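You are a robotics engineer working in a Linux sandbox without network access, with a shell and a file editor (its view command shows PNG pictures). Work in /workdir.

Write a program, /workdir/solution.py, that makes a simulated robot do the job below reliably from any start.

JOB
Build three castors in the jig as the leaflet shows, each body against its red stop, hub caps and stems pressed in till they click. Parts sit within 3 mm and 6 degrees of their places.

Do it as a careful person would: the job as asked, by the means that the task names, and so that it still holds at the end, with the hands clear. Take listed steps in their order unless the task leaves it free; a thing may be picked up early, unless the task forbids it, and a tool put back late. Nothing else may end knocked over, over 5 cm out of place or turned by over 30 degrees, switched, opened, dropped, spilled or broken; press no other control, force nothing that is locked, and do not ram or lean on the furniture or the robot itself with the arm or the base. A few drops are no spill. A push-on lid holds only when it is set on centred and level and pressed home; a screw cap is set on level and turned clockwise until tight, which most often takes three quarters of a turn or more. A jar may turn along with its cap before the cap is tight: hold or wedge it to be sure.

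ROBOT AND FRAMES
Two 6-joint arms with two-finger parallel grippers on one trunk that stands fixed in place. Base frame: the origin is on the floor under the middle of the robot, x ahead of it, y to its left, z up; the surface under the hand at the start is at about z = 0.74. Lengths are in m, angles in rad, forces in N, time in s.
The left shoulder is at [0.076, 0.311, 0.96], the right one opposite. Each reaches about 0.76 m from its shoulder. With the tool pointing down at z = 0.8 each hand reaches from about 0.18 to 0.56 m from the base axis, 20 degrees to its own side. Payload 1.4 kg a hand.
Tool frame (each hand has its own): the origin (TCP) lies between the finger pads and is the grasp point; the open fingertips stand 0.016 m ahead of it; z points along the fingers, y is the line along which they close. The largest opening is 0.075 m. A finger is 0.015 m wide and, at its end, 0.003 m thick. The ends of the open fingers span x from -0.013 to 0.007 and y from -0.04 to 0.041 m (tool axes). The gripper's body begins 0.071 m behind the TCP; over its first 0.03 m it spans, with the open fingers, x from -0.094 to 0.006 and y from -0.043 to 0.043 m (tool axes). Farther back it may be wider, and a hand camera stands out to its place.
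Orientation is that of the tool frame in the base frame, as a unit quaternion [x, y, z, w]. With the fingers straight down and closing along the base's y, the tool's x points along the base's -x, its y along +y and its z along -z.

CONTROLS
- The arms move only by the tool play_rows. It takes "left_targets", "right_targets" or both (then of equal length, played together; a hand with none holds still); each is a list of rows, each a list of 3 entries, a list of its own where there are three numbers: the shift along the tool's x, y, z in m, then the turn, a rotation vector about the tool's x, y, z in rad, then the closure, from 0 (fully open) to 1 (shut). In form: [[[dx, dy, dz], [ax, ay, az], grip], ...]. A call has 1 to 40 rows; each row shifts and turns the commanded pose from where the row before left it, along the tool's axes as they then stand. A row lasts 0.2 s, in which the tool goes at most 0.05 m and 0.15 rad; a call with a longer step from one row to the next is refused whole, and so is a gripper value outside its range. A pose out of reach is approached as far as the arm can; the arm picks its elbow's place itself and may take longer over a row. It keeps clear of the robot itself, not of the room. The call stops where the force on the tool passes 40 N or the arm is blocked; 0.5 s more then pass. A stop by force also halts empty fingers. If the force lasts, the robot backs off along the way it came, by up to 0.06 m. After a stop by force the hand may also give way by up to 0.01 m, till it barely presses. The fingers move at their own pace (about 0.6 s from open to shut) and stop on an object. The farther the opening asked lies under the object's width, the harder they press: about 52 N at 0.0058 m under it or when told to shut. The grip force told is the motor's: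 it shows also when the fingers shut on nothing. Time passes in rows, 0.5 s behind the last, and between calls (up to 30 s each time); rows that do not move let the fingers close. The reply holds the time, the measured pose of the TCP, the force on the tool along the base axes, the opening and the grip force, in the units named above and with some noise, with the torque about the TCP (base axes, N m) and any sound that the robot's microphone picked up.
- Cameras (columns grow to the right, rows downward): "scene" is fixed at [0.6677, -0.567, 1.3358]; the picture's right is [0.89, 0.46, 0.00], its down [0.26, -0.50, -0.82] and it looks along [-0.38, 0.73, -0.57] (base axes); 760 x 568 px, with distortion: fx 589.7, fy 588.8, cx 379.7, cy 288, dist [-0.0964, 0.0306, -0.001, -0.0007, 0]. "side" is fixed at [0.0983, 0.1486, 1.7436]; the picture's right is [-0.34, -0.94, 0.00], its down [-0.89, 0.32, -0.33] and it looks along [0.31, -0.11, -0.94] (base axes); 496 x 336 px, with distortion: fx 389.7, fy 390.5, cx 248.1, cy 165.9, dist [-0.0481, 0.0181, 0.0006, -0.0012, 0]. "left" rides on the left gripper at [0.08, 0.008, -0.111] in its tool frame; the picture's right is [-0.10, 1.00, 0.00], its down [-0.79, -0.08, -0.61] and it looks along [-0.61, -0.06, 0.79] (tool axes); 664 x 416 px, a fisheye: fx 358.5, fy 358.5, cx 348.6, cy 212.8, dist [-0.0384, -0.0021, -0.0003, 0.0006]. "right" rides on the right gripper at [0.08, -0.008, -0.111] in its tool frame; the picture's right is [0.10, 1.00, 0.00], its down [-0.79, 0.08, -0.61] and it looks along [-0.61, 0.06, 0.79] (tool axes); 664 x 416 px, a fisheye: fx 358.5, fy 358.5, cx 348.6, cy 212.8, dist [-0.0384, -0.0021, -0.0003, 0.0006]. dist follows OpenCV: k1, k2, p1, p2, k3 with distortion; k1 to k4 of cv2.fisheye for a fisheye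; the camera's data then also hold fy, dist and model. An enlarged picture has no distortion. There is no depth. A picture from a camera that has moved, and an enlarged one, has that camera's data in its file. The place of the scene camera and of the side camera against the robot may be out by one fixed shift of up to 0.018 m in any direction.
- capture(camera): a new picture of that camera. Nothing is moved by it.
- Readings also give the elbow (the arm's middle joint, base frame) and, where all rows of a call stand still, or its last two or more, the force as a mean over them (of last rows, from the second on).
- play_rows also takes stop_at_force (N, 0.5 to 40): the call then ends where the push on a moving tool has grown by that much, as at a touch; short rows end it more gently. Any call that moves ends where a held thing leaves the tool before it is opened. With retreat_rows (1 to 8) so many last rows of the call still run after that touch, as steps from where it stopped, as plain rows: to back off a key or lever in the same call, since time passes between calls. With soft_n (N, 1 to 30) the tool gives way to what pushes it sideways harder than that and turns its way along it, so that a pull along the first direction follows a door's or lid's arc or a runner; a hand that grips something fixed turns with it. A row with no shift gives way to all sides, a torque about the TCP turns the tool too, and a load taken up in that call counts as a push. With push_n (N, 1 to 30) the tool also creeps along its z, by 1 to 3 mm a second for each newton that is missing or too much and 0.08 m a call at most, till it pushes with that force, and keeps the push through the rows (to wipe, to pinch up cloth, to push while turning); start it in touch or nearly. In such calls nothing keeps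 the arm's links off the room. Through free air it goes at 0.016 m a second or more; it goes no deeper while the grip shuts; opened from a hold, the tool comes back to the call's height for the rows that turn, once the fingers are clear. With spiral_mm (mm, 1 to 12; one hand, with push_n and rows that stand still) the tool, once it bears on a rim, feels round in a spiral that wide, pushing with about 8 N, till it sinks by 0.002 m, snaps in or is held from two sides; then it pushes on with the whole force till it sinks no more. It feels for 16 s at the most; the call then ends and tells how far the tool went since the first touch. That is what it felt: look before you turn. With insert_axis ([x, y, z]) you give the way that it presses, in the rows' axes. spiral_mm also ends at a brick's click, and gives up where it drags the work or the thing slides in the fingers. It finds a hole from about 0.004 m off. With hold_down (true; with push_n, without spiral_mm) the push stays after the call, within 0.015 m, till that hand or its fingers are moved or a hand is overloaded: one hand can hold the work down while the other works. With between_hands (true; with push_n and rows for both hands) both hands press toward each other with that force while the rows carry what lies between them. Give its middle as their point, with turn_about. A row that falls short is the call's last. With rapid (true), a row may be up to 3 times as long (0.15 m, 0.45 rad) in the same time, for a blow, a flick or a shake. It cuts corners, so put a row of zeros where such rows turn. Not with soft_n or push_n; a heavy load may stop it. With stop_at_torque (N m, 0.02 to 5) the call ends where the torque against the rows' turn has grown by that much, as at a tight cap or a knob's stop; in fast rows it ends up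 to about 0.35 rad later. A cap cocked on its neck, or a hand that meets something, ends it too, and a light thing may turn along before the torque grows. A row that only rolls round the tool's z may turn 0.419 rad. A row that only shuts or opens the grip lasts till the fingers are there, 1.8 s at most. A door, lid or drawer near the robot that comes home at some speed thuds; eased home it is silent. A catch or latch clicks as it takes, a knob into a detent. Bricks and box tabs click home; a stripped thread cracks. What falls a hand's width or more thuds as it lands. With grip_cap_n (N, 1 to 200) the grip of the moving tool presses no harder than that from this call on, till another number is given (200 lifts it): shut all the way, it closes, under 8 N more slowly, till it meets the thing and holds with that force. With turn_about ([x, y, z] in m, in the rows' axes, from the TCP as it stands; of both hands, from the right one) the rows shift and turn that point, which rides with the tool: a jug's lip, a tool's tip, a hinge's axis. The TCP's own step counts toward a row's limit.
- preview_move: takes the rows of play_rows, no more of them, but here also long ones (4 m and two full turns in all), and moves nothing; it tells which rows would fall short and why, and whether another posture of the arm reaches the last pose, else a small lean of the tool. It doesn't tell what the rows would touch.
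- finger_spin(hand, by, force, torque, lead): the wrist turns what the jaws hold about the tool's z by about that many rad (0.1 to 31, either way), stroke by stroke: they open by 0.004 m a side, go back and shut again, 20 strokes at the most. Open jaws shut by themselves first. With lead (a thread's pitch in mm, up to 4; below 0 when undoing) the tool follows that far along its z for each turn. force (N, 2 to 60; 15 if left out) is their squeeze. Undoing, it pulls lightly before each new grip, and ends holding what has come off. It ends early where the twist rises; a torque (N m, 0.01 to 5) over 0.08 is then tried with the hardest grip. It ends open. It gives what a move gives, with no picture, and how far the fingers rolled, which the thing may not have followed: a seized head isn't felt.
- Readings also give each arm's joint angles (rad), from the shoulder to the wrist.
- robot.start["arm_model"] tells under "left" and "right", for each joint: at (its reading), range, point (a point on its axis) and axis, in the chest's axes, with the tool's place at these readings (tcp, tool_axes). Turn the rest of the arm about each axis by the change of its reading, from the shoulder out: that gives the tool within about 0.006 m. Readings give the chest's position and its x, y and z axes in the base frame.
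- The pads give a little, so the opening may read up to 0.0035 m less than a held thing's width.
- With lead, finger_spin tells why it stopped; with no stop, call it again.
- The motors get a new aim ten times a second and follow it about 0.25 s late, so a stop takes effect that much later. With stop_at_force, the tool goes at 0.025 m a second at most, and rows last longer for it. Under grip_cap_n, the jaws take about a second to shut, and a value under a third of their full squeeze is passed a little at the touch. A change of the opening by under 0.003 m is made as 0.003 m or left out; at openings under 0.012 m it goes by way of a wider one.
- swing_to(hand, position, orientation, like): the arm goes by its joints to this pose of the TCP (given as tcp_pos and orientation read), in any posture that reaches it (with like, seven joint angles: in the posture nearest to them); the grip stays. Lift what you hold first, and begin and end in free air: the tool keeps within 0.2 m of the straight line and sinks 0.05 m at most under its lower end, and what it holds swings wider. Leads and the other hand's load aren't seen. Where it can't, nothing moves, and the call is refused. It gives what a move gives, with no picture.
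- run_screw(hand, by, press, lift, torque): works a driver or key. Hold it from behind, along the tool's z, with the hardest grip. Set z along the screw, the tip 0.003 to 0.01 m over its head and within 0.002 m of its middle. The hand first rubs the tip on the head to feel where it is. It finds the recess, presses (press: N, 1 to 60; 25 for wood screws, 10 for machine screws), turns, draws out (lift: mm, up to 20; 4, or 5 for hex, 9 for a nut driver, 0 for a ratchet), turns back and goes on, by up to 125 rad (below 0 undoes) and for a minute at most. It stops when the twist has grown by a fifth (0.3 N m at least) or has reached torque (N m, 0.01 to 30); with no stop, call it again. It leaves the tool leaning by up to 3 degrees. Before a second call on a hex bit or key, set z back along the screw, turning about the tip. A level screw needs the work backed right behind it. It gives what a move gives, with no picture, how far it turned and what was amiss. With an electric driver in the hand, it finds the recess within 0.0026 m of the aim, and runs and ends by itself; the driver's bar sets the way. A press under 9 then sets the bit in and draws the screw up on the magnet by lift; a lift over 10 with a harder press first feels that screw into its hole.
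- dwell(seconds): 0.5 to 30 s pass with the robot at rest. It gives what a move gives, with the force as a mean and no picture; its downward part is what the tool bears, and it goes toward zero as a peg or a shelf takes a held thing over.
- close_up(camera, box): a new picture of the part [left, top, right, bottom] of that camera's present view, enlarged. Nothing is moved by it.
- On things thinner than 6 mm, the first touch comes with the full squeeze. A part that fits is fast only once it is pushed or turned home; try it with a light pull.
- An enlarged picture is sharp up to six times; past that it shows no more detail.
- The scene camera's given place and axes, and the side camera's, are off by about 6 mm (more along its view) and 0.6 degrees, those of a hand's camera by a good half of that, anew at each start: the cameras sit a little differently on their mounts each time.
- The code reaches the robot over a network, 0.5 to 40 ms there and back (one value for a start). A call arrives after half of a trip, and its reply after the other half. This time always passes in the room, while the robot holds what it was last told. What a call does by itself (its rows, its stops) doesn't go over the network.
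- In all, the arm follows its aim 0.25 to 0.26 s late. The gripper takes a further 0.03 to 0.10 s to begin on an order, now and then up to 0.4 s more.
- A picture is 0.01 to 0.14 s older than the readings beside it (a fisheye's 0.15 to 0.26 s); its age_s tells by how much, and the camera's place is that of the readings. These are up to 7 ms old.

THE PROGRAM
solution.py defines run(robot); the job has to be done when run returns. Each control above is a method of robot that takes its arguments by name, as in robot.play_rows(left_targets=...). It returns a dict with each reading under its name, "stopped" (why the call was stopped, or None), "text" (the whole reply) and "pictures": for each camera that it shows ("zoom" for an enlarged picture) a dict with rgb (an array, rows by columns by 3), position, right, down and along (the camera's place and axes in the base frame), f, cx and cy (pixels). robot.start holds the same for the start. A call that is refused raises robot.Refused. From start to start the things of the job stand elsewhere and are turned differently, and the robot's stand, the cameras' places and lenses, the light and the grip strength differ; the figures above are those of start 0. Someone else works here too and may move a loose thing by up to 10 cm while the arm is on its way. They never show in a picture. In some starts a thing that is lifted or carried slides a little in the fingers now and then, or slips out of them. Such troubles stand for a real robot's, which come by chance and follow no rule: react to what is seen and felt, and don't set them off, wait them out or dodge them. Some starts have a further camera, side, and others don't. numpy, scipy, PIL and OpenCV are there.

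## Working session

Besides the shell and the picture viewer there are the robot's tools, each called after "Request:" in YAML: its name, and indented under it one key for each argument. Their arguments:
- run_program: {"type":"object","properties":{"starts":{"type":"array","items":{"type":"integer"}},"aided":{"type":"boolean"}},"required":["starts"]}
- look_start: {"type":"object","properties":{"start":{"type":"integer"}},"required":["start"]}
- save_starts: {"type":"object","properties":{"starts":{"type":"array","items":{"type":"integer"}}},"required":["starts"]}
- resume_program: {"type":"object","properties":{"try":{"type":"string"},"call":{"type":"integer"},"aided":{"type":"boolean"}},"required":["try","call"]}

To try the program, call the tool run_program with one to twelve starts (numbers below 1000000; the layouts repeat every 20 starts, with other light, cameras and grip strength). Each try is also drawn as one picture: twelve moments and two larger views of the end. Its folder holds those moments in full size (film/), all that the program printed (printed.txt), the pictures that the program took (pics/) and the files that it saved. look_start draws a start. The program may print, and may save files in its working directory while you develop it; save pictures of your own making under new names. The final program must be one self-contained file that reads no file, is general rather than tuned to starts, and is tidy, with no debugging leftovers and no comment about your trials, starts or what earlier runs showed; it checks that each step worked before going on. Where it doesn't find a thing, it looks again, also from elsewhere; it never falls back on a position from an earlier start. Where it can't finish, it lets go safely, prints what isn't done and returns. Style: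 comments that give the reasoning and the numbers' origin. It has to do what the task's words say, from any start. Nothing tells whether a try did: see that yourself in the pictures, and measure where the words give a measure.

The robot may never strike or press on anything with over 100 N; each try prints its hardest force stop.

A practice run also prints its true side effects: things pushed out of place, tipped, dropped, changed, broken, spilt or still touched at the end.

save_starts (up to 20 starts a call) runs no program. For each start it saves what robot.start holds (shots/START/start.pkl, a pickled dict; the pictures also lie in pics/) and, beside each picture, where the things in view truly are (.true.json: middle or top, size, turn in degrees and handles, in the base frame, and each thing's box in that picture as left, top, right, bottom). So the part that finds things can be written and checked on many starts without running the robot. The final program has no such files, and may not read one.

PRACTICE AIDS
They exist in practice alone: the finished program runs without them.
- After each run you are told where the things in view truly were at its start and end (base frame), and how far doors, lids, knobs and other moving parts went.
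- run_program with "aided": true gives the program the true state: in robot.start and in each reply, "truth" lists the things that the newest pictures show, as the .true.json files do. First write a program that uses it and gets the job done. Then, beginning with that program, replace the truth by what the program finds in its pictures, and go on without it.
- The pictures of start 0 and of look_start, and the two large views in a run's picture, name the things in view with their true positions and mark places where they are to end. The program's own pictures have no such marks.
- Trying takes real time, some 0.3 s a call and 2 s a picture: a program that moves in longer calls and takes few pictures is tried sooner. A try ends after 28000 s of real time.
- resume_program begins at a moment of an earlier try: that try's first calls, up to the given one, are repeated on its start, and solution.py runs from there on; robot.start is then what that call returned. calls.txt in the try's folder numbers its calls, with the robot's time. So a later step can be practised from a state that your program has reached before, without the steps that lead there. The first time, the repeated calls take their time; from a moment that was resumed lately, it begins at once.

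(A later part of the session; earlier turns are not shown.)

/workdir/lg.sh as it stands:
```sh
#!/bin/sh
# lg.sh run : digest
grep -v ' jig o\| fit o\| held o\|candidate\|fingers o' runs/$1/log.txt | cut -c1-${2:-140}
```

```bash
cd /workdir && cat src/50_handling.py
```

```text
# ---------------------------------------------------------------- grips

class Grip:
    """The tool's pose in a part's frame, the width between the pads, and how little the grip is liked."""

    def __init__(self, tool, width, cost):
        self.tool, self.width, self.cost = tool, width * MM, cost


def pinch(tilt, height, beyond=None):
    """The tool's pose with its pads on the z axis, leaning outward (towards x) by tilt degrees.

    The lower corner of the fingertip is `height` mm up, the leading one reaches `beyond` mm past the axis.
    """
    R = rot(-EY * tilt * DEG) @ FINGERS_DOWN
    tips = np.array([(FINGER_FRONT, 0, FINGER[0][0]), (FINGER[0][1], 0, FINGER[0][0])]) @ R.T
    beyond = 6 * np.cos(tilt * DEG) + 4 * abs(np.sin(tilt * DEG)) if beyond is None else beyond
    way = -1 if tilt < 0 else 1
    return pose(R, MM * np.array([way * (beyond - (way * tips[:, 0]).max()), 0, height - tips[:, 2].min()]))


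def lean_cost(tilt):
    """A lean of 15 degrees puts the wrist over the fingertips; more lean reaches farther but sees worse."""
    return ((tilt - 15) / 30)**2


def upright_grips(width, height, tilts):
    return [Grip(pinch(tilt, height), width, lean_cost(tilt)) for tilt in tilts]


def body_grips():
    """By two flat faces of the socket's block, which square it, short of where the body widens.

    The finger's back slopes at 42 degrees, so the less the tool leans, the less of the block it gets."""
    def before(wall, tilt):
        height = max(3, 8 - tilt / 4)
        return pinch(tilt, height, wall - max(3, 0.5 + (BODY_HEIGHT / MM - height) * np.tan((42 - tilt) * DEG)))
    along = [Grip(shift(0, -23 * MM, 0) @ before(-26.1, tilt), 21.8, ((tilt - 26) / 18)**2) for tilt in (4, 11, 18, 25, 32, 39)]
    # Across the block's ends a finger is where the stop would be: these grips only bring a body within reach.
    across = [Grip(flat(-19 * MM, 0, 0, np.pi / 2) @ before(-22.3, tilt), 42, 1) for tilt in (18, 28, 38)]
    return along + across + [Grip(flat(-19 * MM, -29.5 * MM, 0, -np.pi / 2) @ pinch(0, 3), 42, 1)]


def stem_grips():
    """By the outer end, 2.5 mm short of the cradle's fork; less deep for a stem that lies on the board."""
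    return [Grip(pose(rot(-EY * np.pi / 2)) @ pinch(tilt, -depth, 10.5), 11, cost + ((tilt - 30) / 20)**2)
            for tilt in range(8, 46, 6) for depth, cost in ((4 + tilt / 9, 0), (3.8, 1.5))]


# For each part: the room for the open fingers on each side, the squeeze in N, and the grips.
Handling = namedtuple('Handling', 'room squeeze grips')
HANDLING = {
    # Above the lowest 5 mm, which sink into the nest's ring.
    WHEEL: Handling(8 * MM, 30, upright_grips(50, 5, range(0, 50, 8))),
    BODY: Handling(7 * MM, 60, body_grips()),
    CAP: Handling(9 * MM, 200, upright_grips(22, 1.8, range(8, 50, 6))),
    # The steep grips near the tip stand a fallen axle up, those across its middle only carry it.
    AXLE: Handling(12 * MM, 30, upright_grips(8, 34, range(0, 57, 8))
                   + [Grip(pinch(tilt, 40, 4.3), 8, 3) for tilt in (58, 62, -52, -56, -60)]
                   + [Grip(pinch(tilt, 22, 5), 8, 1 + abs(abs(tilt) - 96) / 15) for tilt in (96, -96, 84, -84, 110, -110, 122, -72)]),
    STEM: Handling(9 * MM, 200, stem_grips()),
}
RELEASE_ROOM = 5 * MM
# In the tool's frame: the middle of the pads, and the stem's axis when the fingers' straight edge lies on its shank.
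PADS = EZ * 12 * MM
SHANK = np.array([FINGER_FRONT + 5.5, 0, 11]) * MM
# The least bend of the elbow to take a part and to fit one. Nearly stretched, the arm sags unevenly
# and lands 2 mm off; bent by 0.75 rad and more, it lands within 1 mm.
BEND_TO_TAKE, BEND_TO_FIT = 0.4, 0.7
FROM_ABOVE = EZ * 0.05

# How a part is to be moved: by which arm and grip, and the tool's poses where it takes it and lets it go.
Way = namedtuple('Way', 'cost arm grip take leave')


def cheapest(options):
    return min(options, key=lambda option: option[0], default=None)


def spins(shape, T):
    """The turns about its axis that leave a part the same and the pads upright."""
    if shape is BODY:
        return [0.0]
    if abs(T[2, 2]) > 0.7:
        return np.arange(0, 360, 12) * DEG
    return [0.0] if shape is STEM else [0.0, np.pi]


def overlap(thing, tool):
    """How far the fingertips reach below the thing's top."""
    return corners(thing.solids())[:, 2].max() - corners([(FINGERS[1][0], tool)])[:, 2].min()


class Lost(Trouble):
    """A part is not where it was."""

    def __init__(self, thing):
        super().__init__(f'a {thing.shape.name} is not where it was')
        self.thing = thing


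class Seat:
    """Where a part ends: its pose, the way it goes in and from how far, and its point that must hit."""

    def __init__(self, T, direction, depth, capture, mouth=(0, 0, 0), let_go=0.0, turn=0.0):
        self.T, self.direction, self.depth, self.mouth = T, np.array(direction, float), depth, np.array(mouth, float)
        self.capture, self.let_go = capture, let_go
        self.target = apply(T, self.mouth) - self.direction * depth
        self.turned = T @ flat(0, 0, 0, turn) @ inv(T)
        self.approach = -self.direction * (depth - let_go + 25 * MM)

    def release(self):
        return moved(self.T, -self.direction * self.let_go)

    def seen_in(self, view):
        return self


class Socket(Seat):
    """A stem's seat. It goes with the body, which has half a millimetre of play on its axle and can swing."""

    def __init__(self, body):
        T = body.T @ pose(rot(EY * np.pi / 2), SOCKET + EX * (STEM_PIN - STEM_LENGTH))
        super().__init__(T, T[:3, 2], STEM_PIN, 1.5 * MM, EZ * STEM_LENGTH)
        # A tip that meets the rim slides downward as the wrist gives, so it had better be high than low.
        self.target[2] += 0.5 * MM
        self.body, self.approach = body, self.approach + EZ * 12 * MM

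    def seen_in(self, view):
        view.add(self.target + np.array(list(itertools.product((0, 0.02), (-0.012, 0.012), (-0.01, 0.01)))))
        view.resting(self.body, 0.4 * MM, 1.2 * DEG)
        return Socket(self.body)


class Hands:
    """Takes parts, carries them and puts them down or in."""

    def __init__(self, bench):
        self.bench, self.working = bench, None
        self.failures = Counter()      # by (arm, grip), so that another try goes about it differently

    # -- planning

    @staticmethod
    def hold_cost(arm, tool, opening, bend, obstacles, approach=FROM_ABOVE):
        """How awkward it is for the open hand to stand there, coming that way; None if it cannot."""
        linkage, a = arm.linkage, arm.solve(tool, 0.1)
        if a is None or linkage.bend(a) < bend:
            return None
        before = arm.solve(moved(tool, approach))
        if before is None or min(linkage.off_body(a), linkage.off_body((a + before) / 2), linkage.off_body(before)) < 4 * MM:
            return None
        hand = [(s, tool @ P) for s, P in hand_solids(opening)]
        if clearance(hand, obstacles, 0.6 * MM) < 0.5 * MM:
            return None
        # What lies under the fingertips is known well; with the hand lifted, what stands beside them tells.
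        beside = clearance([(s, moved(T, EZ * 8 * MM)) for s, T in hand], obstacles, 8 * MM)
        if beside < 2 * MM:
            return None
        posture = 0.03 / linkage.room(a)**2 + 0.15 / (linkage.bend(a) - bend + 0.25)**2 + 0.15 * a[5]**2 + 0.5 * a[4]**2
        return 2 * (1 - beside / (8 * MM)) + max(0, 1 - linkage.off_body(a) / (15 * MM)) + posture

    def holds(self, arm, thing, T, grips, room, bend, approach=FROM_ABOVE):
        """For each of the grips that the arm can take on the thing at T: the least cost and the tool's pose."""
        obstacles, found = self.bench.obstacles(arm, but=thing, others=False), {}
        for grip in grips:
            tools = [T @ flat(0, 0, 0, spin) @ grip.tool for spin in spins(thing.shape, T)]
            costs = [(self.hold_cost(arm, tool, min(grip.width + 2 * room, WIDEST), bend, obstacles, approach), tool)
                     for tool in tools if tool[2, 2] < -0.3]
            best = cheapest([option for option in costs if option[0] is not None])
            if best is not None:
                found[grip] = (best[0] + grip.cost / 2 + self.failures[arm, grip], best[1])
        return found

    def takes(self, thing, T):
        room, _, grips = HANDLING[thing.shape]
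        return {arm: self.holds(arm, thing, T, grips, room, BEND_TO_TAKE) for arm in self.bench.arms}

    def transfer(self, thing, takes, goal, bend=BEND_TO_TAKE, approach=FROM_ABOVE):
        """The best Way to the goal that starts with one of these takes, or None."""
        return cheapest([Way(cost + start[grip][0] + 0.3 * (arm is not self.working), arm, grip, start[grip][1], tool)
                         for arm, start in takes.items()
                         for grip, (cost, tool) in self.holds(arm, thing, goal, start, RELEASE_ROOM, bend, approach).items()])

    def way_in(self, thing, takes, seat):
        return self.transfer(thing, takes, seat.release(), BEND_TO_FIT, seat.approach)

    # -- moving

    def park(self, arm):
        """Drawn in, at about the height of the start, ahead of its own shoulder."""
        outward = rot(EZ * np.sign(arm.linkage.foot[1]) * 12 * DEG)
        self.bench.travel(arm, arm.linkage.inverse(pose(outward @ FINGERS_DOWN, arm.linkage.foot + outward @ (0.27, 0, 0.02))))

    def use(self, arm):
        if self.working not in (None, arm):
            self.park(self.working)
        self.working = arm

    def hover(self, arm, tool, lift, opening=None):
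        a = arm.solve(moved(tool, lift))
        if a is None:
            a = arm.solve(tool)
            if a is None:
                raise Trouble('out of reach')
            a = arm.raised(a, lift[2])
        self.bench.travel(arm, a, opening)

    def take_hold(self, thing, way):
        """Looks from above, goes down, looks again between the fingers and shuts them."""
        bench, arm, width = self.bench, way.arm, way.grip.width
        room, arm.squeeze, _ = HANDLING[thing.shape]
        planned, over = inv(thing.T) @ way.take, overlap(thing, way.take)
        self.use(arm)
        arm.grip = way.grip
        self.hover(arm, way.take, EZ * (over + 22 * MM), min(width + 2 * room, WIDEST))
        view = View(bench, arm)
        for other in bench.standing():
            # Someone may have moved a neighbour to where the fingers are going.
            if other is not thing and other.nest is None and norm(other.middle() - thing.middle()) < 0.15 and view.shows(other):
                if not view.resting(other, 3 * MM) and not view.enlarged(other).resting(other, 3 * MM):
                    raise Lost(other)
        view.resting(thing, 5 * MM, 8 * DEG)
        if not view.enlarged(thing).resting(thing, 1.5 * MM):
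            raise Lost(thing)
        try:
            above = moved(thing.T @ planned, EZ * (over + 8 * MM))
            arm.follow(arm.line(arm.tool(), above) + arm.line(above, thing.T @ planned), 8 * MM, free=False)
            self.settle_round(arm, thing, planned)
            grasp = inv(arm.tool()) @ thing.T
            arm.set_opening(width + 5 * MM)
            arm.set_opening(0)
            note('shut', arm.opening * 1e3, arm.reply[arm.side + '_finger_force'])  # DEV
            if not self.holding(arm):
                raise Lost(thing)
        except Trouble:
            arm.get_in_step()
            arm.set_opening(width + 2 * room)
            arm.rise(over + 22 * MM)
            raise
        bench.fixtures += thing.forks()
        # Of the part's offset from the planned grip, the shut pads leave what lies in their plane.
        arm.held, arm.grasp = thing, nudge(gap(np.eye(4), grasp @ planned) * [1, 0, 1, 0, 1, 0]) @ inv(planned)

    def settle_round(self, arm, thing, planned):
        """Corrects the open fingers' place until the pads stand beside the part to a millimetre or two."""
        for attempt in range(6):
            if not View(self.bench, arm, corners(thing.solids())).resting(thing, 1.5 * MM, 2 * DEG):
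                raise Lost(thing)
            pads = apply(arm.tool(), PADS)
            miss = apply(thing.T @ planned, PADS) - pads
            note('pick miss', miss * 1e3, gap(arm.tool(), thing.T @ planned)[3:] / DEG)  # DEV
            if (np.abs(miss) < np.array([1.4, 1.4, 1.0]) * MM * (1 + attempt / 3)).all():
                return
            if norm(miss) > 10 * MM:
                break
            arm.follow(arm.steer(pads, miss + EZ * 6 * MM, miss), 3 * MM, free=False)
        raise Trouble(f'the fingers do not get round the {thing.shape.name}')

    def pick(self, thing, way):
        self.take_hold(thing, way)
        way.arm.rise(25 * MM)

    @staticmethod
    def holding(arm):
        """The pads give by up to 3.5 mm."""
        return -4.5 * MM < arm.opening - arm.grip.width < 1.5 * MM

    def look_at_held(self, arm, view):
        if not self.holding(arm):
            raise Trouble(f'the {arm.held.shape.name} has left the fingers')
        view.in_hand()

    @staticmethod
    def bringing(arm, tool, T):
        """The pose near `tool` that puts the held part at T; a round part may be turned any way about its axis."""
        if arm.held.shape is not BODY:
            now = tool[:3, :3] @ arm.grasp[:3, :3]
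            T = pose(swing(now[:, 2], T[:3, 2]) @ now, T[:3, 3])
        return T @ inv(arm.grasp)

    @staticmethod
    def let_go(arm):
        """Opens where the hand stands and goes up until it is clear of the part."""
        thing = arm.held
        arm.relax()
        thing.T, arm.held = arm.tool() @ arm.grasp, None
        arm.set_opening(arm.grip.width + 2 * RELEASE_ROOM)
        if thing.shape is STEM:
            arm.glide(moved(arm.tool(), -thing.T[:3, 2] * [1, 1, 0] * 12 * MM))
        arm.rise(overlap(thing, arm.tool()) + 25 * MM)

    def set_down(self, arm, tool, place, lie):
        thing = arm.held
        self.hover(arm, tool, EZ * 25 * MM)
        view = View(self.bench, arm)
        view.add(corners(thing.solids(arm.tool() @ arm.grasp)))
        self.look_at_held(arm, view)
        tool = self.bringing(arm, tool, place @ lie)
        above = moved(tool, EZ * 10 * MM)
        arm.follow(arm.line(arm.tool(), above) + arm.line(above, moved(tool, -EZ * 2.5 * MM)), 4 * MM, free=False)
        note('set down', (arm.tool()[2, 3] - tool[2, 3]) * 1e3, arm.load(tool[:3, 3]))  # DEV
        self.let_go(arm)
        thing.rest(place, lie)

    # -- fitting

    @staticmethod
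    def surroundings(arm, seat):
        """The held part, and the nest under it."""
        nest = [(JIG.rings[int(round(seat.T[1, 3] / PITCH)) + 1], np.eye(4))]
        return corners(arm.held.solids(arm.tool() @ arm.grasp) + nest)

    @staticmethod
    def depth(arm, seat, force=0.0):
        mouth = apply(arm.tool() @ arm.grasp, seat.mouth)
        return (mouth - arm.give(mouth, force * seat.direction) - seat.target) @ seat.direction

    def line_up(self, arm, seat, tool, aside):
        """Brings the held part to 3 mm before its seat. Returns the seat as last seen, and the miss that is left.

        An approach lands within about 0.8 mm, differently each time; it is repeated until one lands well."""
        def entry():
            T = seat.turned @ seat.T
            return moved(T, seat.target + aside - apply(T, seat.mouth) - seat.direction * 3 * MM)

        def approach(near):
            far = moved(near, -seat.direction * 9 * MM)
            return arm.line(arm.tool(), far) + arm.line(far, near)

        path = approach(self.bringing(arm, tool, entry()))
        for attempt in range(12):
            arm.follow(path, 4 * MM)
            view = View(self.bench, arm, self.surroundings(arm, seat))
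            seat = seat.seen_in(view)
            self.look_at_held(arm, view)
            mouth = apply(arm.tool() @ arm.grasp, seat.mouth)
            ahead = (seat.target - mouth) @ seat.direction
            miss = seat.target + aside - mouth - seat.direction * ahead
            near = self.bringing(arm, arm.tool(), entry())
            askew = norm(gap(arm.tool(), near)[3:])
            note('line up', 'ahead', ahead * 1e3, 'miss', miss * 1e3, 'askew', askew / DEG)  # DEV
            if askew > (1.2 + 0.15 * attempt) * DEG or norm(miss) > 4 * MM:
                path = approach(near)
            elif norm(miss) < seat.capture * (0.45 + 0.04 * attempt) and ahead < 7 * MM:
                return seat, miss
            else:
                way = 0.85 * miss + seat.direction * (ahead - 3 * MM)
                path = arm.steer(mouth, way - seat.direction * 8 * MM, way)
        raise Trouble(f'the {arm.held.shape.name} would not line up')

    def enter(self, arm, seat, tool):
        """Gets the part started. What pictures tell worst is the distance, so further tries go round the aim."""
        across = np.linalg.svd(seat.direction[None])[2][1:]
        along = unit(across @ (seat.target - apply(arm.tool(), arm.calibration.mount[:3, 3])) @ across)
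        for i, j in ((0, 0), (0, 0), (-1, 0), (1, 0), (0, 1), (0, -1), (-2, 0), (2, 0)):
            aside = 0.8 * MM * (i * along + j * np.cross(seat.direction, along))
            seat, miss = self.line_up(arm, seat, tool, aside)
            mouth, trial = apply(arm.tool() @ arm.grasp, seat.mouth), min(7 * MM, seat.depth + 2 * MM)
            arm.follow(arm.steer(mouth, 0.4 * miss + seat.direction * (trial - self.depth(arm, seat))), 1.2 * MM, free=False)
            slack, pushing = arm.aim.copy(), arm.pushing(mouth, seat.direction)
            for force in (0, 1.5, 3):
                if force:
                    arm.play(np.linspace(arm.aim, slack + force * pushing, 4)[1:])
                note('tried', aside * 1e3, force, self.depth(arm, seat, force) * 1e3, arm.load(seat.target))  # DEV
                if self.depth(arm, seat, force) > min(4.5 * MM, seat.depth - 0.3 * MM):
                    return seat
            arm.relax()
            arm.glide(moved(arm.tool(), -seat.direction * 10 * MM), 4 * MM, free=False)
        raise Trouble(f'the {arm.held.shape.name} would not go in')

    def slide_home(self, arm, seat):
        end = moved(seat.release(), seat.direction * (0 if seat.let_go else 1.5 * MM))
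        down, home = (self.bringing(arm, arm.tool(), T) for T in (moved(seat.turned @ end, -seat.direction * 4 * MM), end))
        arm.follow(arm.line(arm.tool(), down) + arm.line(down, home), 4 * MM, free=False)
        note('home', (self.depth(arm, seat) - seat.depth) * 1e3, arm.load(seat.target))  # DEV

    def press(self, arm, seat):
        """Pushes ever harder until there is a click (such fits take 5 to 25 N), and eases off again."""
        arm.relax()
        point, clicks = apply(arm.tool(), PADS), arm.clicks
        stroke = max(seat.depth - self.depth(arm, seat), 0) + 1 * MM
        slack = arm.aim + arm.steer(point, seat.direction * stroke)[0] - arm.angles
        pushing = arm.pushing(point, seat.direction)
        for force in range(3, 34, 3):
            arm.play(np.linspace(arm.aim, slack + force * pushing, 4)[1:])
            note('press', force, arm.load(point), arm.reply[arm.side + '_force'], (apply(arm.tool(), PADS) - point) * 1e3, (self.depth(arm, seat, force) - seat.depth) * 1e3)  # DEV
            if arm.clicks > clicks:
                break
        arm.play(np.linspace(arm.aim, slack, 3 + force // 3)[1:])

    @staticmethod
    def vice(stem, tilt):
        """The tool's pose with one pad behind the red stop and the other's straight edge on the stem's shank."""
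        R = rot(-EZ * np.pi / 2) @ rot(-EY * tilt) @ FINGERS_DOWN
        shank, collar = apply(stem.T, np.outer((16 * MM, COLLAR), EZ))
        return pose(R, np.r_[(collar[0] + STOP_BACK) / 2, shank[1:]] - R @ SHANK)

    def clamp(self, stem, bite):
        """Presses a started stem home with the fingers as a vice, between its collar and the back of the stop.

        The jig lies loose and slides at some 10 N, less than a stem takes; the vice puts no load on it.
        Returns the span at which it shut."""
        bench, ways = self.bench, []
        for arm, tilt in itertools.product(bench.arms, np.arange(4, 17, 3) * DEG):
            cost = self.hold_cost(arm, self.vice(stem, tilt), WIDEST, BEND_TO_TAKE, bench.obstacles(arm, stem, False))
            if cost is not None:
                ways.append((cost + (tilt / (8 * DEG) - 1)**2, arm, tilt))
        if not ways:
            raise Trouble('no hand can press the stem')
        _, arm, tilt = cheapest(ways)
        self.use(arm)
        arm.squeeze = 200
        self.hover(arm, moved(self.vice(stem, tilt), -EY * 2 * MM), EZ * 55 * MM, WIDEST)
        if not View(bench, arm).enlarged(stem).resting(stem, 1.5 * MM, 2 * DEG):
            raise Trouble('the stem is not to be seen')
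        beside = moved(self.vice(stem, tilt), -EY * 2 * MM)
        above = moved(beside, EZ * 45 * MM)
        arm.follow(arm.line(arm.tool(), above) + arm.line(above, beside), 6 * MM, free=False)
        for _ in range(6):
            View(bench, arm, corners(stem.solids() + [(FINGERS[1][0], arm.tool())])).resting(stem, 1.2 * MM, 1.5 * DEG)
            edge = apply(arm.tool(), SHANK)
            miss = apply(self.vice(stem, tilt), SHANK) - edge
            note('vice miss', miss * 1e3, gap(arm.tool(), self.vice(stem, tilt))[3:] / DEG)  # DEV
            if miss[1] < 0.4 * MM and abs(miss[0]) < 4 * MM and abs(miss[2]) < 3 * MM:
                break
            arm.follow(arm.steer(edge, miss + np.array([0, -2.5, 6]) * MM, miss + EY * bite), 2 * MM, free=False)
        arm.set_opening(STOP_BACK - apply(stem.T, EZ * COLLAR)[0] + 4 * MM)
        arm.set_opening(0)
        arm.play([], rest=2)
        span = arm.opening
        note('clamped', span * 1e3, arm.reply[arm.side + '_finger_force'], arm.load(edge), arm.clicks)  # DEV
        # Drawn away from the shank before it opens, the finger cannot swing the body off its stop again.
        arm.follow(arm.steer(edge, -EY * 2.5 * MM), 2 * MM, free=False)
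        arm.set_opening(WIDEST)
        arm.rise(55 * MM, 6 * MM)
        return span
```

```bash
cd /workdir && cat src/60_job.py dev/hooks.py dev/x0.py
```

```text
# ---------------------------------------------------------------- the job

# The leaflet's order, and the height at which each part ends over the board.
LEVELS = np.cumsum([NEST_FLOOR, WHEEL_HEIGHT, BODY_HEIGHT, WHEEL_HEIGHT])
AXLE_TIP = PLATE + AXLE_LENGTH
STEPS = [(AXLE, PLATE), (WHEEL, LEVELS[0]), (BODY, LEVELS[1]), (WHEEL, LEVELS[2]), (CAP, LEVELS[3] + 1.2 * MM), (STEM, None)]
IN_SOCKET = CRADLED.copy()      # lies as in its cradle, but has no forks under it
# Where parts may be set down between two grips (mm): the strip before the jig, which both arms reach, and its sides.
STRIP = [(x, y) for y in (-40, -90, 10, 60, -130, 110) for x in (-115, -145)]
SIDES = [(-10, -205), (-50, -205), (40, -205), (-20, 210), (-90, 210)]


class Job:
    def __init__(self, robot):
        self.arms = [Arm(robot, side) for side in ('left', 'right')]
        self.bench = Bench(self.arms)
        self.hands = Hands(self.bench)
        self.lookout = Lookout(robot, self.bench, self.hands)
        self.castors, self.faults = [[], [], []], []
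        self.started = None        # a part that was left at the nest and has yet to be seen home
        self.clicks_before, self.pushes = 0, 0

    def seat(self, nest):
        """The seat for the next part of this castor."""
        castor = self.castors[nest]
        shape, level = STEPS[len(castor)]
        if shape is STEM:
            return Socket(castor[2])
        T = flat(0, (nest - 1) * PITCH, level)
        if shape is AXLE:
            return Seat(T, -EZ, NEST_FLOOR - PLATE, 1.5 * MM)
        # The first wheel is let go with the fingertips just over the ring, and sinks the last 2.5 mm.
        # The body goes down turned 4 degrees away from its stop, lest it land on it.
        seat = Seat(T, -EZ, AXLE_TIP - level, (2 if shape is WHEEL else 1.4) * MM,
                    let_go=2.5 * MM * (len(castor) == 1), turn=-4 * DEG * (shape is BODY))
        seat.target[:2] = apply(castor[0].T, EZ * AXLE_LENGTH)[:2]
        return seat

    def loose(self, shape):
        return [thing for thing in self.bench.things if thing.shape is shape and thing.nest is None]

    def clicked(self):
        return sum(arm.clicks for arm in self.arms) > self.clicks_before

    # -- getting a part within reach

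    def places(self, thing, lie):
        """Level frames for the thing on the first few free spots."""
        others = [item for t in self.bench.standing() if t is not thing for item in t.solids() + t.forks()]
        spots = [np.array([x, y, 0]) * MM for x, y in (SIDES + STRIP if thing.shape is BODY else STRIP + SIDES)]
        free = [spot for spot in spots if clearance([(drum(40, 0, 20), shift(*spot))], others, 0.02) >= 0.02]
        yaws = np.arange(0, 360, 30) if lie is not UPRIGHT else (0, -30, 30, -60, 60) if thing.shape is BODY else (0,)
        middle = corners(thing.solids(lie)).mean(0) * [1, 1, 0]
        return [flat(*spot, yaw * DEG) @ shift(*-middle) for spot in free[:5] for yaw in yaws]

    def detour(self, thing, takes, seat):
        """The cost and first leg (way, place, lie) of the best route by one stop on the board, or else by two."""
        hands, routes = self.hands, []
        ready = STEM_LYING if thing.shape is STEM else UPRIGHT
        stops = [(hands.way_in(thing, hands.takes(thing, place @ ready), seat), place) for place in self.places(thing, ready)]
        stops = [(way.cost, place) for way, place in stops if way is not None]
        for cost, place in stops:
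            first = hands.transfer(thing, takes, place @ ready)
            if first is not None:
                routes.append((first.cost + cost, first, place, ready))
        for place in self.places(thing, thing.lie) if not routes and thing.lie is not CRADLED else []:
            first = hands.transfer(thing, takes, place @ thing.lie)
            onward = hands.takes(thing, place @ thing.lie) if first is not None else {}
            for cost, stop in stops:
                second = hands.transfer(thing, onward, stop @ ready)
                if second is not None:
                    routes.append((first.cost + second.cost + cost, first, place, thing.lie))
        return cheapest(routes)

    def choose(self, shape, nest):
        """The part that is easiest to bring to the nest, and the way. If none has a good one, one is moved first."""
        hands, seat = self.hands, self.seat(nest)
        for _ in range(4):
            loose = [(thing, hands.takes(thing, thing.T)) for thing in self.loose(shape)]
            ways = [(way.cost, thing, way) for thing, takes in loose for way in [hands.way_in(thing, takes, seat)] if way]
            note('ways', shape.name, nest, ' '.join('%s%.1f' % (w.arm.side[0], c) for c, _, w in ways))  # DEV
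            direct = cheapest(ways)
            # Costs over 7 come from a joint near its end or a tight squeeze between neighbours.
            if direct and direct[0] < 7:
                return direct[1:]
            route = cheapest([(*route, thing) for thing, takes in loose for route in [self.detour(thing, takes, seat)] if route])
            if direct and (not route or direct[0] < route[0] + 2):
                return direct[1:]
            if not route:
                break
            _, way, place, lie, thing = route
            note('detour', route[0], way.arm.side, thing.T[:3, 3] * 1e3, place[:3, 3] * 1e3, heading(place[:3, 0]) / DEG, lie is UPRIGHT)  # DEV
            hands.pick(thing, way)
            hands.set_down(way.arm, way.leave, place, lie)
        raise Trouble(f'no {shape.name} can be brought to the nest')

    # -- fitting a part

    def insert(self, shape, nest):
        bench, hands, castor = self.bench, self.hands, self.castors[nest]
        if not self.loose(shape):
            self.lookout.search([shape])
        if not self.loose(shape):
            raise Hopeless(f'no {shape.name} is to be found')
        thing, way = self.choose(shape, nest)
        hands.pick(thing, way)
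        self.clicks_before, self.pushes = sum(arm.clicks for arm in self.arms), 0
        arm, seat = way.arm, self.seat(nest)
        hands.hover(arm, way.leave, seat.approach)
        view = View(bench, arm)
        view.add(hands.surroundings(arm, seat))
        hands.look_at_held(arm, view)
        if castor:
            view.resting(castor[2 if shape is STEM else 0], 0.6 * MM, 2 * DEG)
        self.drive(arm, hands.enter(arm, self.seat(nest).seen_in(view), way.leave))

    def drive(self, arm, seat):
        """Takes a started part the rest of the way and lets go. Whether it sits is for the next look to tell."""
        self.started = arm.held
        if seat.depth > 10 * MM:
            self.hands.slide_home(arm, seat)
        if arm.held.shape is CAP:
            self.hands.press(arm, seat)
        self.hands.let_go(arm)

    def look_at(self, nest, azimuth):
        return self.lookout.look(np.array([-0.015, (nest - 1) * PITCH, 0.04]), azimuth * DEG, 40 * DEG)

    def shortfall(self, nest, view):
        """How far the started part is from home, or None if the view does not show it on its way in."""
        thing, castor, seat = self.started, self.castors[nest], self.seat(nest)
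        lie = IN_SOCKET if thing.shape is STEM else UPRIGHT
        view.add(corners(thing.solids(seat.T) + [item for part in castor for item in part.solids()]))
        root = spread((0.8 + 1.2 * np.abs(seat.direction)) * MM, np.array([1.5, 1.5, 4]) * DEG)
        for short in np.arange(0, max(seat.depth - 3 * MM, MM), 6 * MM):
            fit = view.fit(thing, moved(seat.T, -seat.direction * short), root)
            off = apply(fit.seen, seat.mouth) - apply(seat.T, seat.mouth)
            short = -off @ seat.direction
            askew = norm(fit.seen[:3, 2] - seat.T[:3, 2])
            note('sitting', thing.shape.name, clearness([fit]), off * 1e3, askew / DEG, gap(seat.T, fit.seen)[5] / DEG)  # DEV
            if clearness([fit]) > 0.42 and norm(off + short * seat.direction) < 3.5 * MM and askew < 5 * DEG:
                # Pictures tell the height to a millimetre or so; whatever is stuck stands out by much more.
                short = short if short > 2.5 * MM else 0.0
                thing.rest(moved(seat.T, -seat.direction * short) @ inv(lie), lie)
                for part in [thing] + castor[:3:2]:
                    view.resting(part, 0.7 * MM, 3 * DEG)
                return short
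        return None

    def drive_again(self, nest):
        """Takes hold of a part that is stuck on its way in, where it is."""
        thing = self.started
        way = cheapest([Way(cost, arm, grip, tool, tool) for arm, holds in self.hands.takes(thing, thing.T).items()
                        for grip, (cost, tool) in holds.items()])
        if way is None:
            raise Trouble(f'the {thing.shape.name} cannot be taken hold of again')
        self.hands.take_hold(thing, way)
        self.drive(way.arm, self.seat(nest))

    def off_stop(self, nest, view):
        """Whether the body shows a gap to its red stop; 0.9 mm are 1.7 degrees, twice what pictures err by."""
        body = self.castors[nest][2]
        seen = view is not None and view.enlarged(body).resting(body, 0.6 * MM, 3 * DEG)
        note('off stop', bool(seen), 2.5 - apply(body.T, (2 * MM, -30 * MM, 0))[0] * 1e3, heading(body.T[:3, 0]) / DEG)  # DEV
        return bool(seen) and 2.5 * MM - apply(body.T, (2 * MM, -30 * MM, 0))[0] > 0.9 * MM

    def advance(self, nest):
        """One try at getting the next part of this castor home. Says whether it is."""
        shape = STEPS[len(self.castors[nest])][0]
        if self.started is None:
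            self.insert(shape, nest)
        thing, short = self.started, None
        for azimuth in (None, 0, -35):
            view = View(self.bench, self.hands.working) if azimuth is None else self.look_at(nest, azimuth)
            short = view and self.shortfall(nest, view)
            if short is not None:
                break
        else:
            raise Lost(thing)
        if shape is STEM:
            while self.pushes < 4 and not self.clicked():
                self.pushes += 1
                self.hands.clamp(thing, (0.6 if self.pushes % 2 else 1.5) * MM)
        elif self.pushes < 3 and (not self.clicked() if shape is CAP else short > 0):
            self.pushes += 1
            self.drive_again(nest)
            return False
        if shape in (CAP, STEM) and not self.clicked():
            self.faults.append(f'the {shape.name} of castor {nest + 1} was not heard to click')
        elif shape not in (CAP, STEM) and short > 0:
            raise Hopeless('it sticks on its way in')
        thing.nest, self.started = nest, None
        self.castors[nest].append(thing)
        return True

    # -- when things go wrong

    def recover(self, trouble, nest):
        """Empties the hand safely, and finds again what has been lost."""
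        hands, arm = self.hands, self.hands.working
        lost = trouble.thing if isinstance(trouble, Lost) else None
        arm.get_in_step()
        if arm.held is not None:
            thing, seat = arm.held, self.seat(nest)
            thing.T = arm.tool() @ arm.grasp
            off = apply(thing.T, seat.mouth) - seat.target
            if not hands.holding(arm):
                arm.held = None
                arm.rise(30 * MM)
                # A part that left the fingers over its seat may have dropped into it.
                self.started, lost = (thing, None) if norm(np.cross(off, seat.direction)) < 10 * MM else (None, thing)
            elif off @ seat.direction > 2 * MM and norm(np.cross(off, seat.direction)) < 4 * MM:
                self.started = thing
                hands.let_go(arm)
            else:
                self.started = None
                self.put_aside(arm)
        if lost in self.bench.things:
            self.started = None if lost is self.started else self.started
            self.bench.things.remove(lost)
            self.lookout.search_near(lost.shape, lost.T[:3, 3])

    def put_aside(self, arm):
        """Sets the held part down on a free spot, lying as nearly as may be as it is held."""
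        thing, options = arm.held, []
        obstacles = self.bench.obstacles(arm, others=False)
        for lie in {AXLE: (UPRIGHT, AXLE_LYING), STEM: (STEM_LYING,)}.get(thing.shape, (UPRIGHT,)):
            for place, turn in itertools.product(self.places(thing, lie), np.arange(-60, 61, 30) * DEG):
                # The deep grip on a stem would bring the fingertips down before it.
                for above in (0, 3 * MM)[:1 + (thing.shape is STEM)]:
                    tool = self.hands.bringing(arm, flat(0, 0, 0, turn) @ arm.tool(), moved(place @ lie, EZ * above))
                    cost = self.hands.hold_cost(arm, tool, arm.opening + 2 * RELEASE_ROOM, BEND_TO_TAKE, obstacles)
                    if cost is not None:
                        options.append((cost + 3 * norm(gap(arm.tool(), tool)[3:]), tool, place, lie))
        if not options:
            raise Hopeless(f'there is no place to put the {thing.shape.name} down')
        self.hands.set_down(arm, *cheapest(options)[1:])

    def add_part(self, nest):
        trouble, self.started = None, None
        for _ in range(12):
            try:
                if trouble is not None:
                    self.recover(trouble, nest)
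                trouble = None
                if self.advance(nest):
                    return
            except Hopeless:
                raise
            except Trouble as new:
                note('TROUBLE', repr(new))  # DEV
                trouble, arm = new, self.hands.working
                self.hands.failures[arm, arm.grip] += 0.3 if isinstance(new, Lost) else 1
        raise Hopeless(str(trouble or 'it does not stay in its place'))

    # -- the whole

    def build(self):
        self.lookout.locate_jig()
        self.hands.park(self.arms[0])
        self.lookout.search(list(COUNTS))
        for step, (shape, _) in enumerate(STEPS):
            for nest, castor in enumerate(self.castors):
                if len(castor) == step:
                    try:
                        self.add_part(nest)
                        note('DONE', shape.name, nest, self.hands.working.reply['time_s'])  # DEV
                    except Hopeless as trouble:
                        self.faults.append(f'castor {nest + 1} lacks its {shape.name} and all after it: {trouble}')
                        self.empty_hands()

    def inspect(self):
        """Work on one castor may have swung the body of its neighbour; the vice draws it back to its stop."""
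        for nest, castor in enumerate(self.castors):
            for tries_left in (2, 1, 0) if len(castor) == len(STEPS) else ():
                if not self.off_stop(nest, self.look_at(nest, 0)):
                    break
                if tries_left:
                    castor[-1].rest(Socket(castor[2]).T @ inv(IN_SOCKET), IN_SOCKET)
                    self.hands.clamp(castor[-1], 0.6 * MM)
                else:
                    self.faults.append(f'the body of castor {nest + 1} is not against its stop')

    def empty_hands(self):
        for arm in self.arms:
            if arm.held is not None and self.hands.holding(arm):
                self.put_aside(arm)
            arm.held = None

    def withdraw(self):
        if self.hands.working is not None:
            self.hands.park(self.hands.working)


def run(robot):
    job = Job(robot)
    for stage in (job.build, job.inspect, job.empty_hands, job.withdraw):
        try:
            stage()
        except Trouble as trouble:
            job.faults.append(str(trouble))
    for fault in job.faults:
        print('Not done:', fault)

import pickle, time, traceback, os
np.set_printoptions(suppress=True, linewidth=200, precision=2)
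LOG=[]; REC=[]; NPIC=[0]; OUT=os.environ.get('NOTE_DIR','.')
def say(*a):
    LOG.append('%3d '%len(REC)+' '.join(('%.2f'%x if isinstance(x,(float,np.floating)) else str(x)) for x in a))
def note(what,*a):
    if a and isinstance(a[0],View):
        view,fit=a[:2]; pic=fit.pictures[-1]; NPIC[0]+=1; name='o%03d_%s'%(NPIC[0],fit.shape.name)
        d=gap(fit.guess,fit.T)
        say('  ',what,name,'n',fit.count,'share',fit.share,'moved',d[:3]*1e3,d[3:]/DEG,*a[2:])
        FITS.append(dict(name=name,what=what,pics=[p.index for p in fit.pictures],guess=fit.guess,root=fit.root,T=fit.T,camera=view.camera,share=fit.share,
                         cover=[(SOLIDS.index(s) if s in SOLIDS else -1,T) for s,T in fit.cover]))
    else: say(what,*a)
FITS=[]; RESUME=None
SOLIDS=[s for sh in (JIG,WHEEL,BODY,AXLE,CAP,STEM) for s in sh.solids]+JIG.rings+FINGERS[-1]+FINGERS[1]+PALM+JIG.walls
_pi=Picture.__init__
def _init(self,data):
    _pi(self,data); self.index=data.get('index')
Picture.__init__=_init
class Recorder:
    def __init__(self,robot): self._r=robot; self.start=robot.start; self.Refused=robot.Refused
    def __getattr__(self,name):
        def call(**kw):
            r=getattr(self._r,name)(**kw)
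            for p in (r.get('pictures') or {}).values(): p['index']=len(REC)+1
            q={k:v for k,v in r.items() if k not in('pictures',)}
            q['pictures']={c:{k:v for k,v in p.items() if k!='rgb'} for c,p in (r.get('pictures') or {}).items()}
            REC.append((name,kw,q))
            if r.get('stopped'): say('STOPPED',r['stopped'])
            for line in r['text'].split('\n'):
                if ':' not in line or 'out of reach' in line or not line.startswith(('left','right','time','chest')):
                    if name not in('capture','close_up') and line.strip(): say('TEXT',line[:200])
            return r
        return call
def finish(robot):
    open(OUT+'/log.txt','w').write('\n'.join(LOG)+'\n')
    pickle.dump(dict(start=robot.start,rec=REC,fits=FITS),open(OUT+'/rec.pkl','wb'))
def wrapped(main):
    def run(robot):
        r=Recorder(Replay(*RESUME,robot) if RESUME else robot); t0=time.process_time()
        try: main(r)
        except Exception:
            say(traceback.format_exc()); print(traceback.format_exc()[-900:])
        say('cpu',time.process_time()-t0); finish(r)
    return run
class Reached(BaseException): pass
class Replay:
    """Serves the first calls from an earlier try's record, then hands over to the live robot."""
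    def __init__(self,folder,upto=None,live=None,stop=False):
        import glob,json
        d=pickle.load(open(folder+'/rec.pkl','rb')); self.start=d['start']; self.rec=d['rec'][:upto]; self.i=0; self.live=live; self.stop=stop
        self.Refused=live.Refused if live is not None else RuntimeError
        self.files=iter(d.get('files') or sorted(f for f in glob.glob(folder+'/pics/*.png') if not f.split('/')[-1].startswith('000')))
    def __getattr__(self,name):
        def call(**kw):
            if self.i>=len(self.rec):
                if self.live is None: raise Reached()
                return getattr(self.live,name)(**kw)
            n,k,q=self.rec[self.i]; self.i+=1
            assert n==name,('replay',self.i,n,name)
            q=dict(q); q['pictures']={c:dict(p,file=f,rgb=cv2.imread(f)[:,:,::-1].copy()) for (c,p),f in zip(q['pictures'].items(),self.files)}
            return q
        return call
main=run
run=wrapped(main)
```

Request:
run_program:
  starts: [29,22]

```text
start 29: the program ran to its end; ended at 150 s after 88 calls; force stops 0; side effects: twin axle1 is still touched; picture: runs/025_start29/film.png
truly, at the start (base frame, m): castor axle middle [0.287, -0.12, 0.78], turned -79.0 degrees; castor wheel middle [0.314, 0.45, 0.757], turned -90.0 degrees; castor wheel middle [0.296, 0.341, 0.757], turned 24.0 degrees; castor body middle [0.324, -0.027, 0.758], turned -90.0 degrees; castor axle middle [0.535, -0.122, 0.78], turned -147.0 degrees; castor wheel middle [0.394, 0.45, 0.757], turned -90.0 degrees; castor wheel middle [0.394, 0.37, 0.757], turned -90.0 degrees; castor body middle [0.414, -0.027, 0.758], turned -90.0 degrees; castor axle middle [0.59, -0.056, 0.78], turned -65.0 degrees; castor wheel middle [0.474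, 0.45, 0.757], turned -90.0 degrees; castor wheel middle [0.474, 0.37, 0.757], turned -90.0 degrees; castor body middle [0.504, -0.027, 0.758], turned -90.0 degrees; hub cap middle [0.564, 0.225, 0.755], turned -90.0 degrees; castor stem middle [0.556, 0.441, 0.766], turned -90.0 degrees; hub cap middle [0.564, 0.165, 0.755], turned -90.0 degrees; castor stem middle [0.556, 0.386, 0.766], turned -90.0 degrees
truly, at the end (base frame, m): castor axle middle [0.298, 0.106, 0.789], turned -38.0 degrees; castor wheel middle [0.314, 0.45, 0.757], turned -90.0 degrees; castor wheel middle [0.296, 0.341, 0.757], turned 24.0 degrees; castor body middle [0.324, -0.027, 0.758], turned -90.0 degrees; castor axle middle [0.535, -0.122, 0.78], turned -147.0 degrees; castor wheel middle [0.394, 0.45, 0.757], turned -90.0 degrees; castor wheel middle [0.394, 0.37, 0.757], turned -90.0 degrees; castor body middle [0.414, -0.027, 0.758], turned -90.0 degrees; castor axle middle [0.59, -0.056, 0.78], turned -65.0 degrees; castor wheel middle [0.474, 0.45, 0.757], turned -90.0 degrees; castor wheel middle [0.474, 0.37, 0.757], turned -90.0 degrees; castor body middle [0.504, -0.027, 0.758], turned -90.0 degrees; hub cap middle [0.564, 0.225, 0.755], turned -90.0 degrees; castor stem middle [0.556, 0.441, 0.766], turned -90.0 degrees; hub cap middle [0.564, 0.165, 0.755], turned -90.0 degrees; castor stem middle [0.556, 0.386, 0.766], turned -90.0 degrees
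Not done: castor 1 lacks its axle and all after it: there is no place to put the axle down
Not done: there is no place to put the axle down
Not done: there is no place to put the axle down
Not done: left hand out of reach, approached as far as the arm can

start 22: the program ran to its end; ended at 1462 s after 711 calls; force stops 0; side effects: none; picture: runs/025_start22/film.png
truly, at the start (base frame, m): castor axle middle [0.299, -0.09, 0.78], turned -139.0 degrees; castor wheel middle [0.279, 0.486, 0.757], turned -90.0 degrees; castor wheel middle [0.269, 0.346, 0.757], turned 102.0 degrees; castor body middle [0.289, 0.009, 0.758], turned -90.0 degrees; castor axle middle [0.566, -0.013, 0.78], turned 178.0 degrees; castor wheel middle [0.578, 0.517, 0.757], turned 125.0 degrees; castor wheel middle [0.359, 0.406, 0.757], turned -90.0 degrees; castor body middle [0.379, 0.009, 0.758], turned -90.0 degrees; castor axle middle [0.473, -0.149, 0.747], turned 1.0 degrees; castor wheel middle [0.412, 0.511, 0.757], turned 96.0 degrees; castor wheel middle [0.439, 0.406, 0.757], turned -90.0 degrees; castor body middle [0.469, 0.009, 0.758], turned -90.0 degrees; hub cap middle [0.529, 0.261, 0.755], turned -90.0 degrees; castor stem middle [0.521, 0.476, 0.766], turned -90.0 degrees; hub cap middle [0.529, 0.201, 0.755], turned -90.0 degrees; castor stem middle [0.521, 0.421, 0.766], turned -90.0 degrees
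truly, at the end (base frame, m): castor axle middle [0.399, 0.126, 0.79], turned -104.0 degrees; castor wheel middle [0.399, 0.217, 0.77], turned 177.0 degrees; castor wheel middle [0.269, 0.346, 0.757], turned 102.0 degrees; castor body middle [0.289, 0.009, 0.758], turned -90.0 degrees; castor axle middle [0.399, 0.216, 0.79], turned -158.0 degrees; castor wheel middle [0.578, 0.517, 0.757], turned 125.0 degrees; castor wheel middle [0.399, 0.126, 0.77], turned -161.0 degrees; castor body middle [0.389, 0.119, 0.788], turned -90.0 degrees; castor axle middle [0.473, -0.149, 0.747], turned 1.0 degrees; castor wheel middle [0.399, 0.126, 0.805], turned 36.0 degrees; castor wheel middle [0.399, 0.217, 0.805], turned -117.0 degrees; castor body middle [0.389, 0.21, 0.788], turned -90.0 degrees; hub cap middle [0.399, 0.126, 0.821], turned -114.0 degrees; castor stem middle [0.521, 0.476, 0.766], turned -90.0 degrees; hub cap middle [0.529, 0.201, 0.755], turned -90.0 degrees; castor stem middle [0.521, 0.421, 0.766], turned -90.0 degrees
Not done: castor 3 lacks its axle and all after it: no axle is to be found
Not done: castor 2 lacks its cap and all after it: no cap can be brought to the nest
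Not done: castor 1 lacks its stem and all after it: swing_to was refused: it found no way there; nothing moved
Not done: swing_to was refused: it found no way there; nothing moved
```

```bash
cd /workdir && ./lg.sh 025_start29 200
```

```text
 27 confirm wheel 0.60 [ 40. 272.   1.]
 30 confirm wheel 0.58 [-122.  272.    2.]
 33 confirm wheel 0.60 [-40. 191.   2.]
 36 confirm wheel 0.60 [ 40. 191.   0.]
 39 confirm wheel 0.59 [-41. 272.   2.]
 42 confirm wheel 0.61 [-139.  161.    1.]
 45 confirm stem 0.66 [100. 206.  16.]
 46 confirm stem 0.66 [100. 151.  16.]
 47 confirm stem 0.66 [ 99. 261.  17.]
 47 ways axle 0 r1.2 r1.0 l0.4
 52 pick miss [ 2.26  0.74 -1.12] [-0.13 -0.19  0.19]
 54 pick miss [ 0.56 -0.25 -0.04] [-0.28 -0.42  0.5 ]
 56 shut 7.00 41.10
 62 line up ahead 14.33 miss [-2.28  1.43  0.  ] askew 1.91
 64 line up ahead 11.31 miss [-4.94  2.69  0.  ] askew 1.25
 66 line up ahead 11.19 miss [-4.81  2.94  0.  ] askew 0.49
 68 line up ahead 9.62 miss [-2.14  1.05  0.  ] askew 4.90
 70 line up ahead 8.44 miss [-0.81  0.26  0.  ] askew 6.17
 72 line up ahead 8.00 miss [-5.03  2.87  0.  ] askew 1.23
 74 line up ahead 10.65 miss [-4.82  3.3   0.  ] askew 0.80
 76 line up ahead 10.08 miss [-9.    4.15  0.  ] askew 2.11
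 78 line up ahead 9.30 miss [-8.41  3.88  0.  ] askew 1.96
 80 line up ahead 8.77 miss [-8.27  3.32  0.  ] askew 1.91
 82 line up ahead 7.88 miss [-7.37  3.3   0.  ] askew 1.75
 84 line up ahead 6.99 miss [-5.71  2.98  0.  ] askew 1.32
 84 TROUBLE Trouble('the axle would not line up')
 87 TROUBLE Trouble('the way leads out of reach')
 88 TEXT left hand out of reach, approached as far as the arm can: row 1 (row 1: the arm would meet the robot's body; short by 0.006 m and 0.035 rad)
 88 cpu 14.85
```

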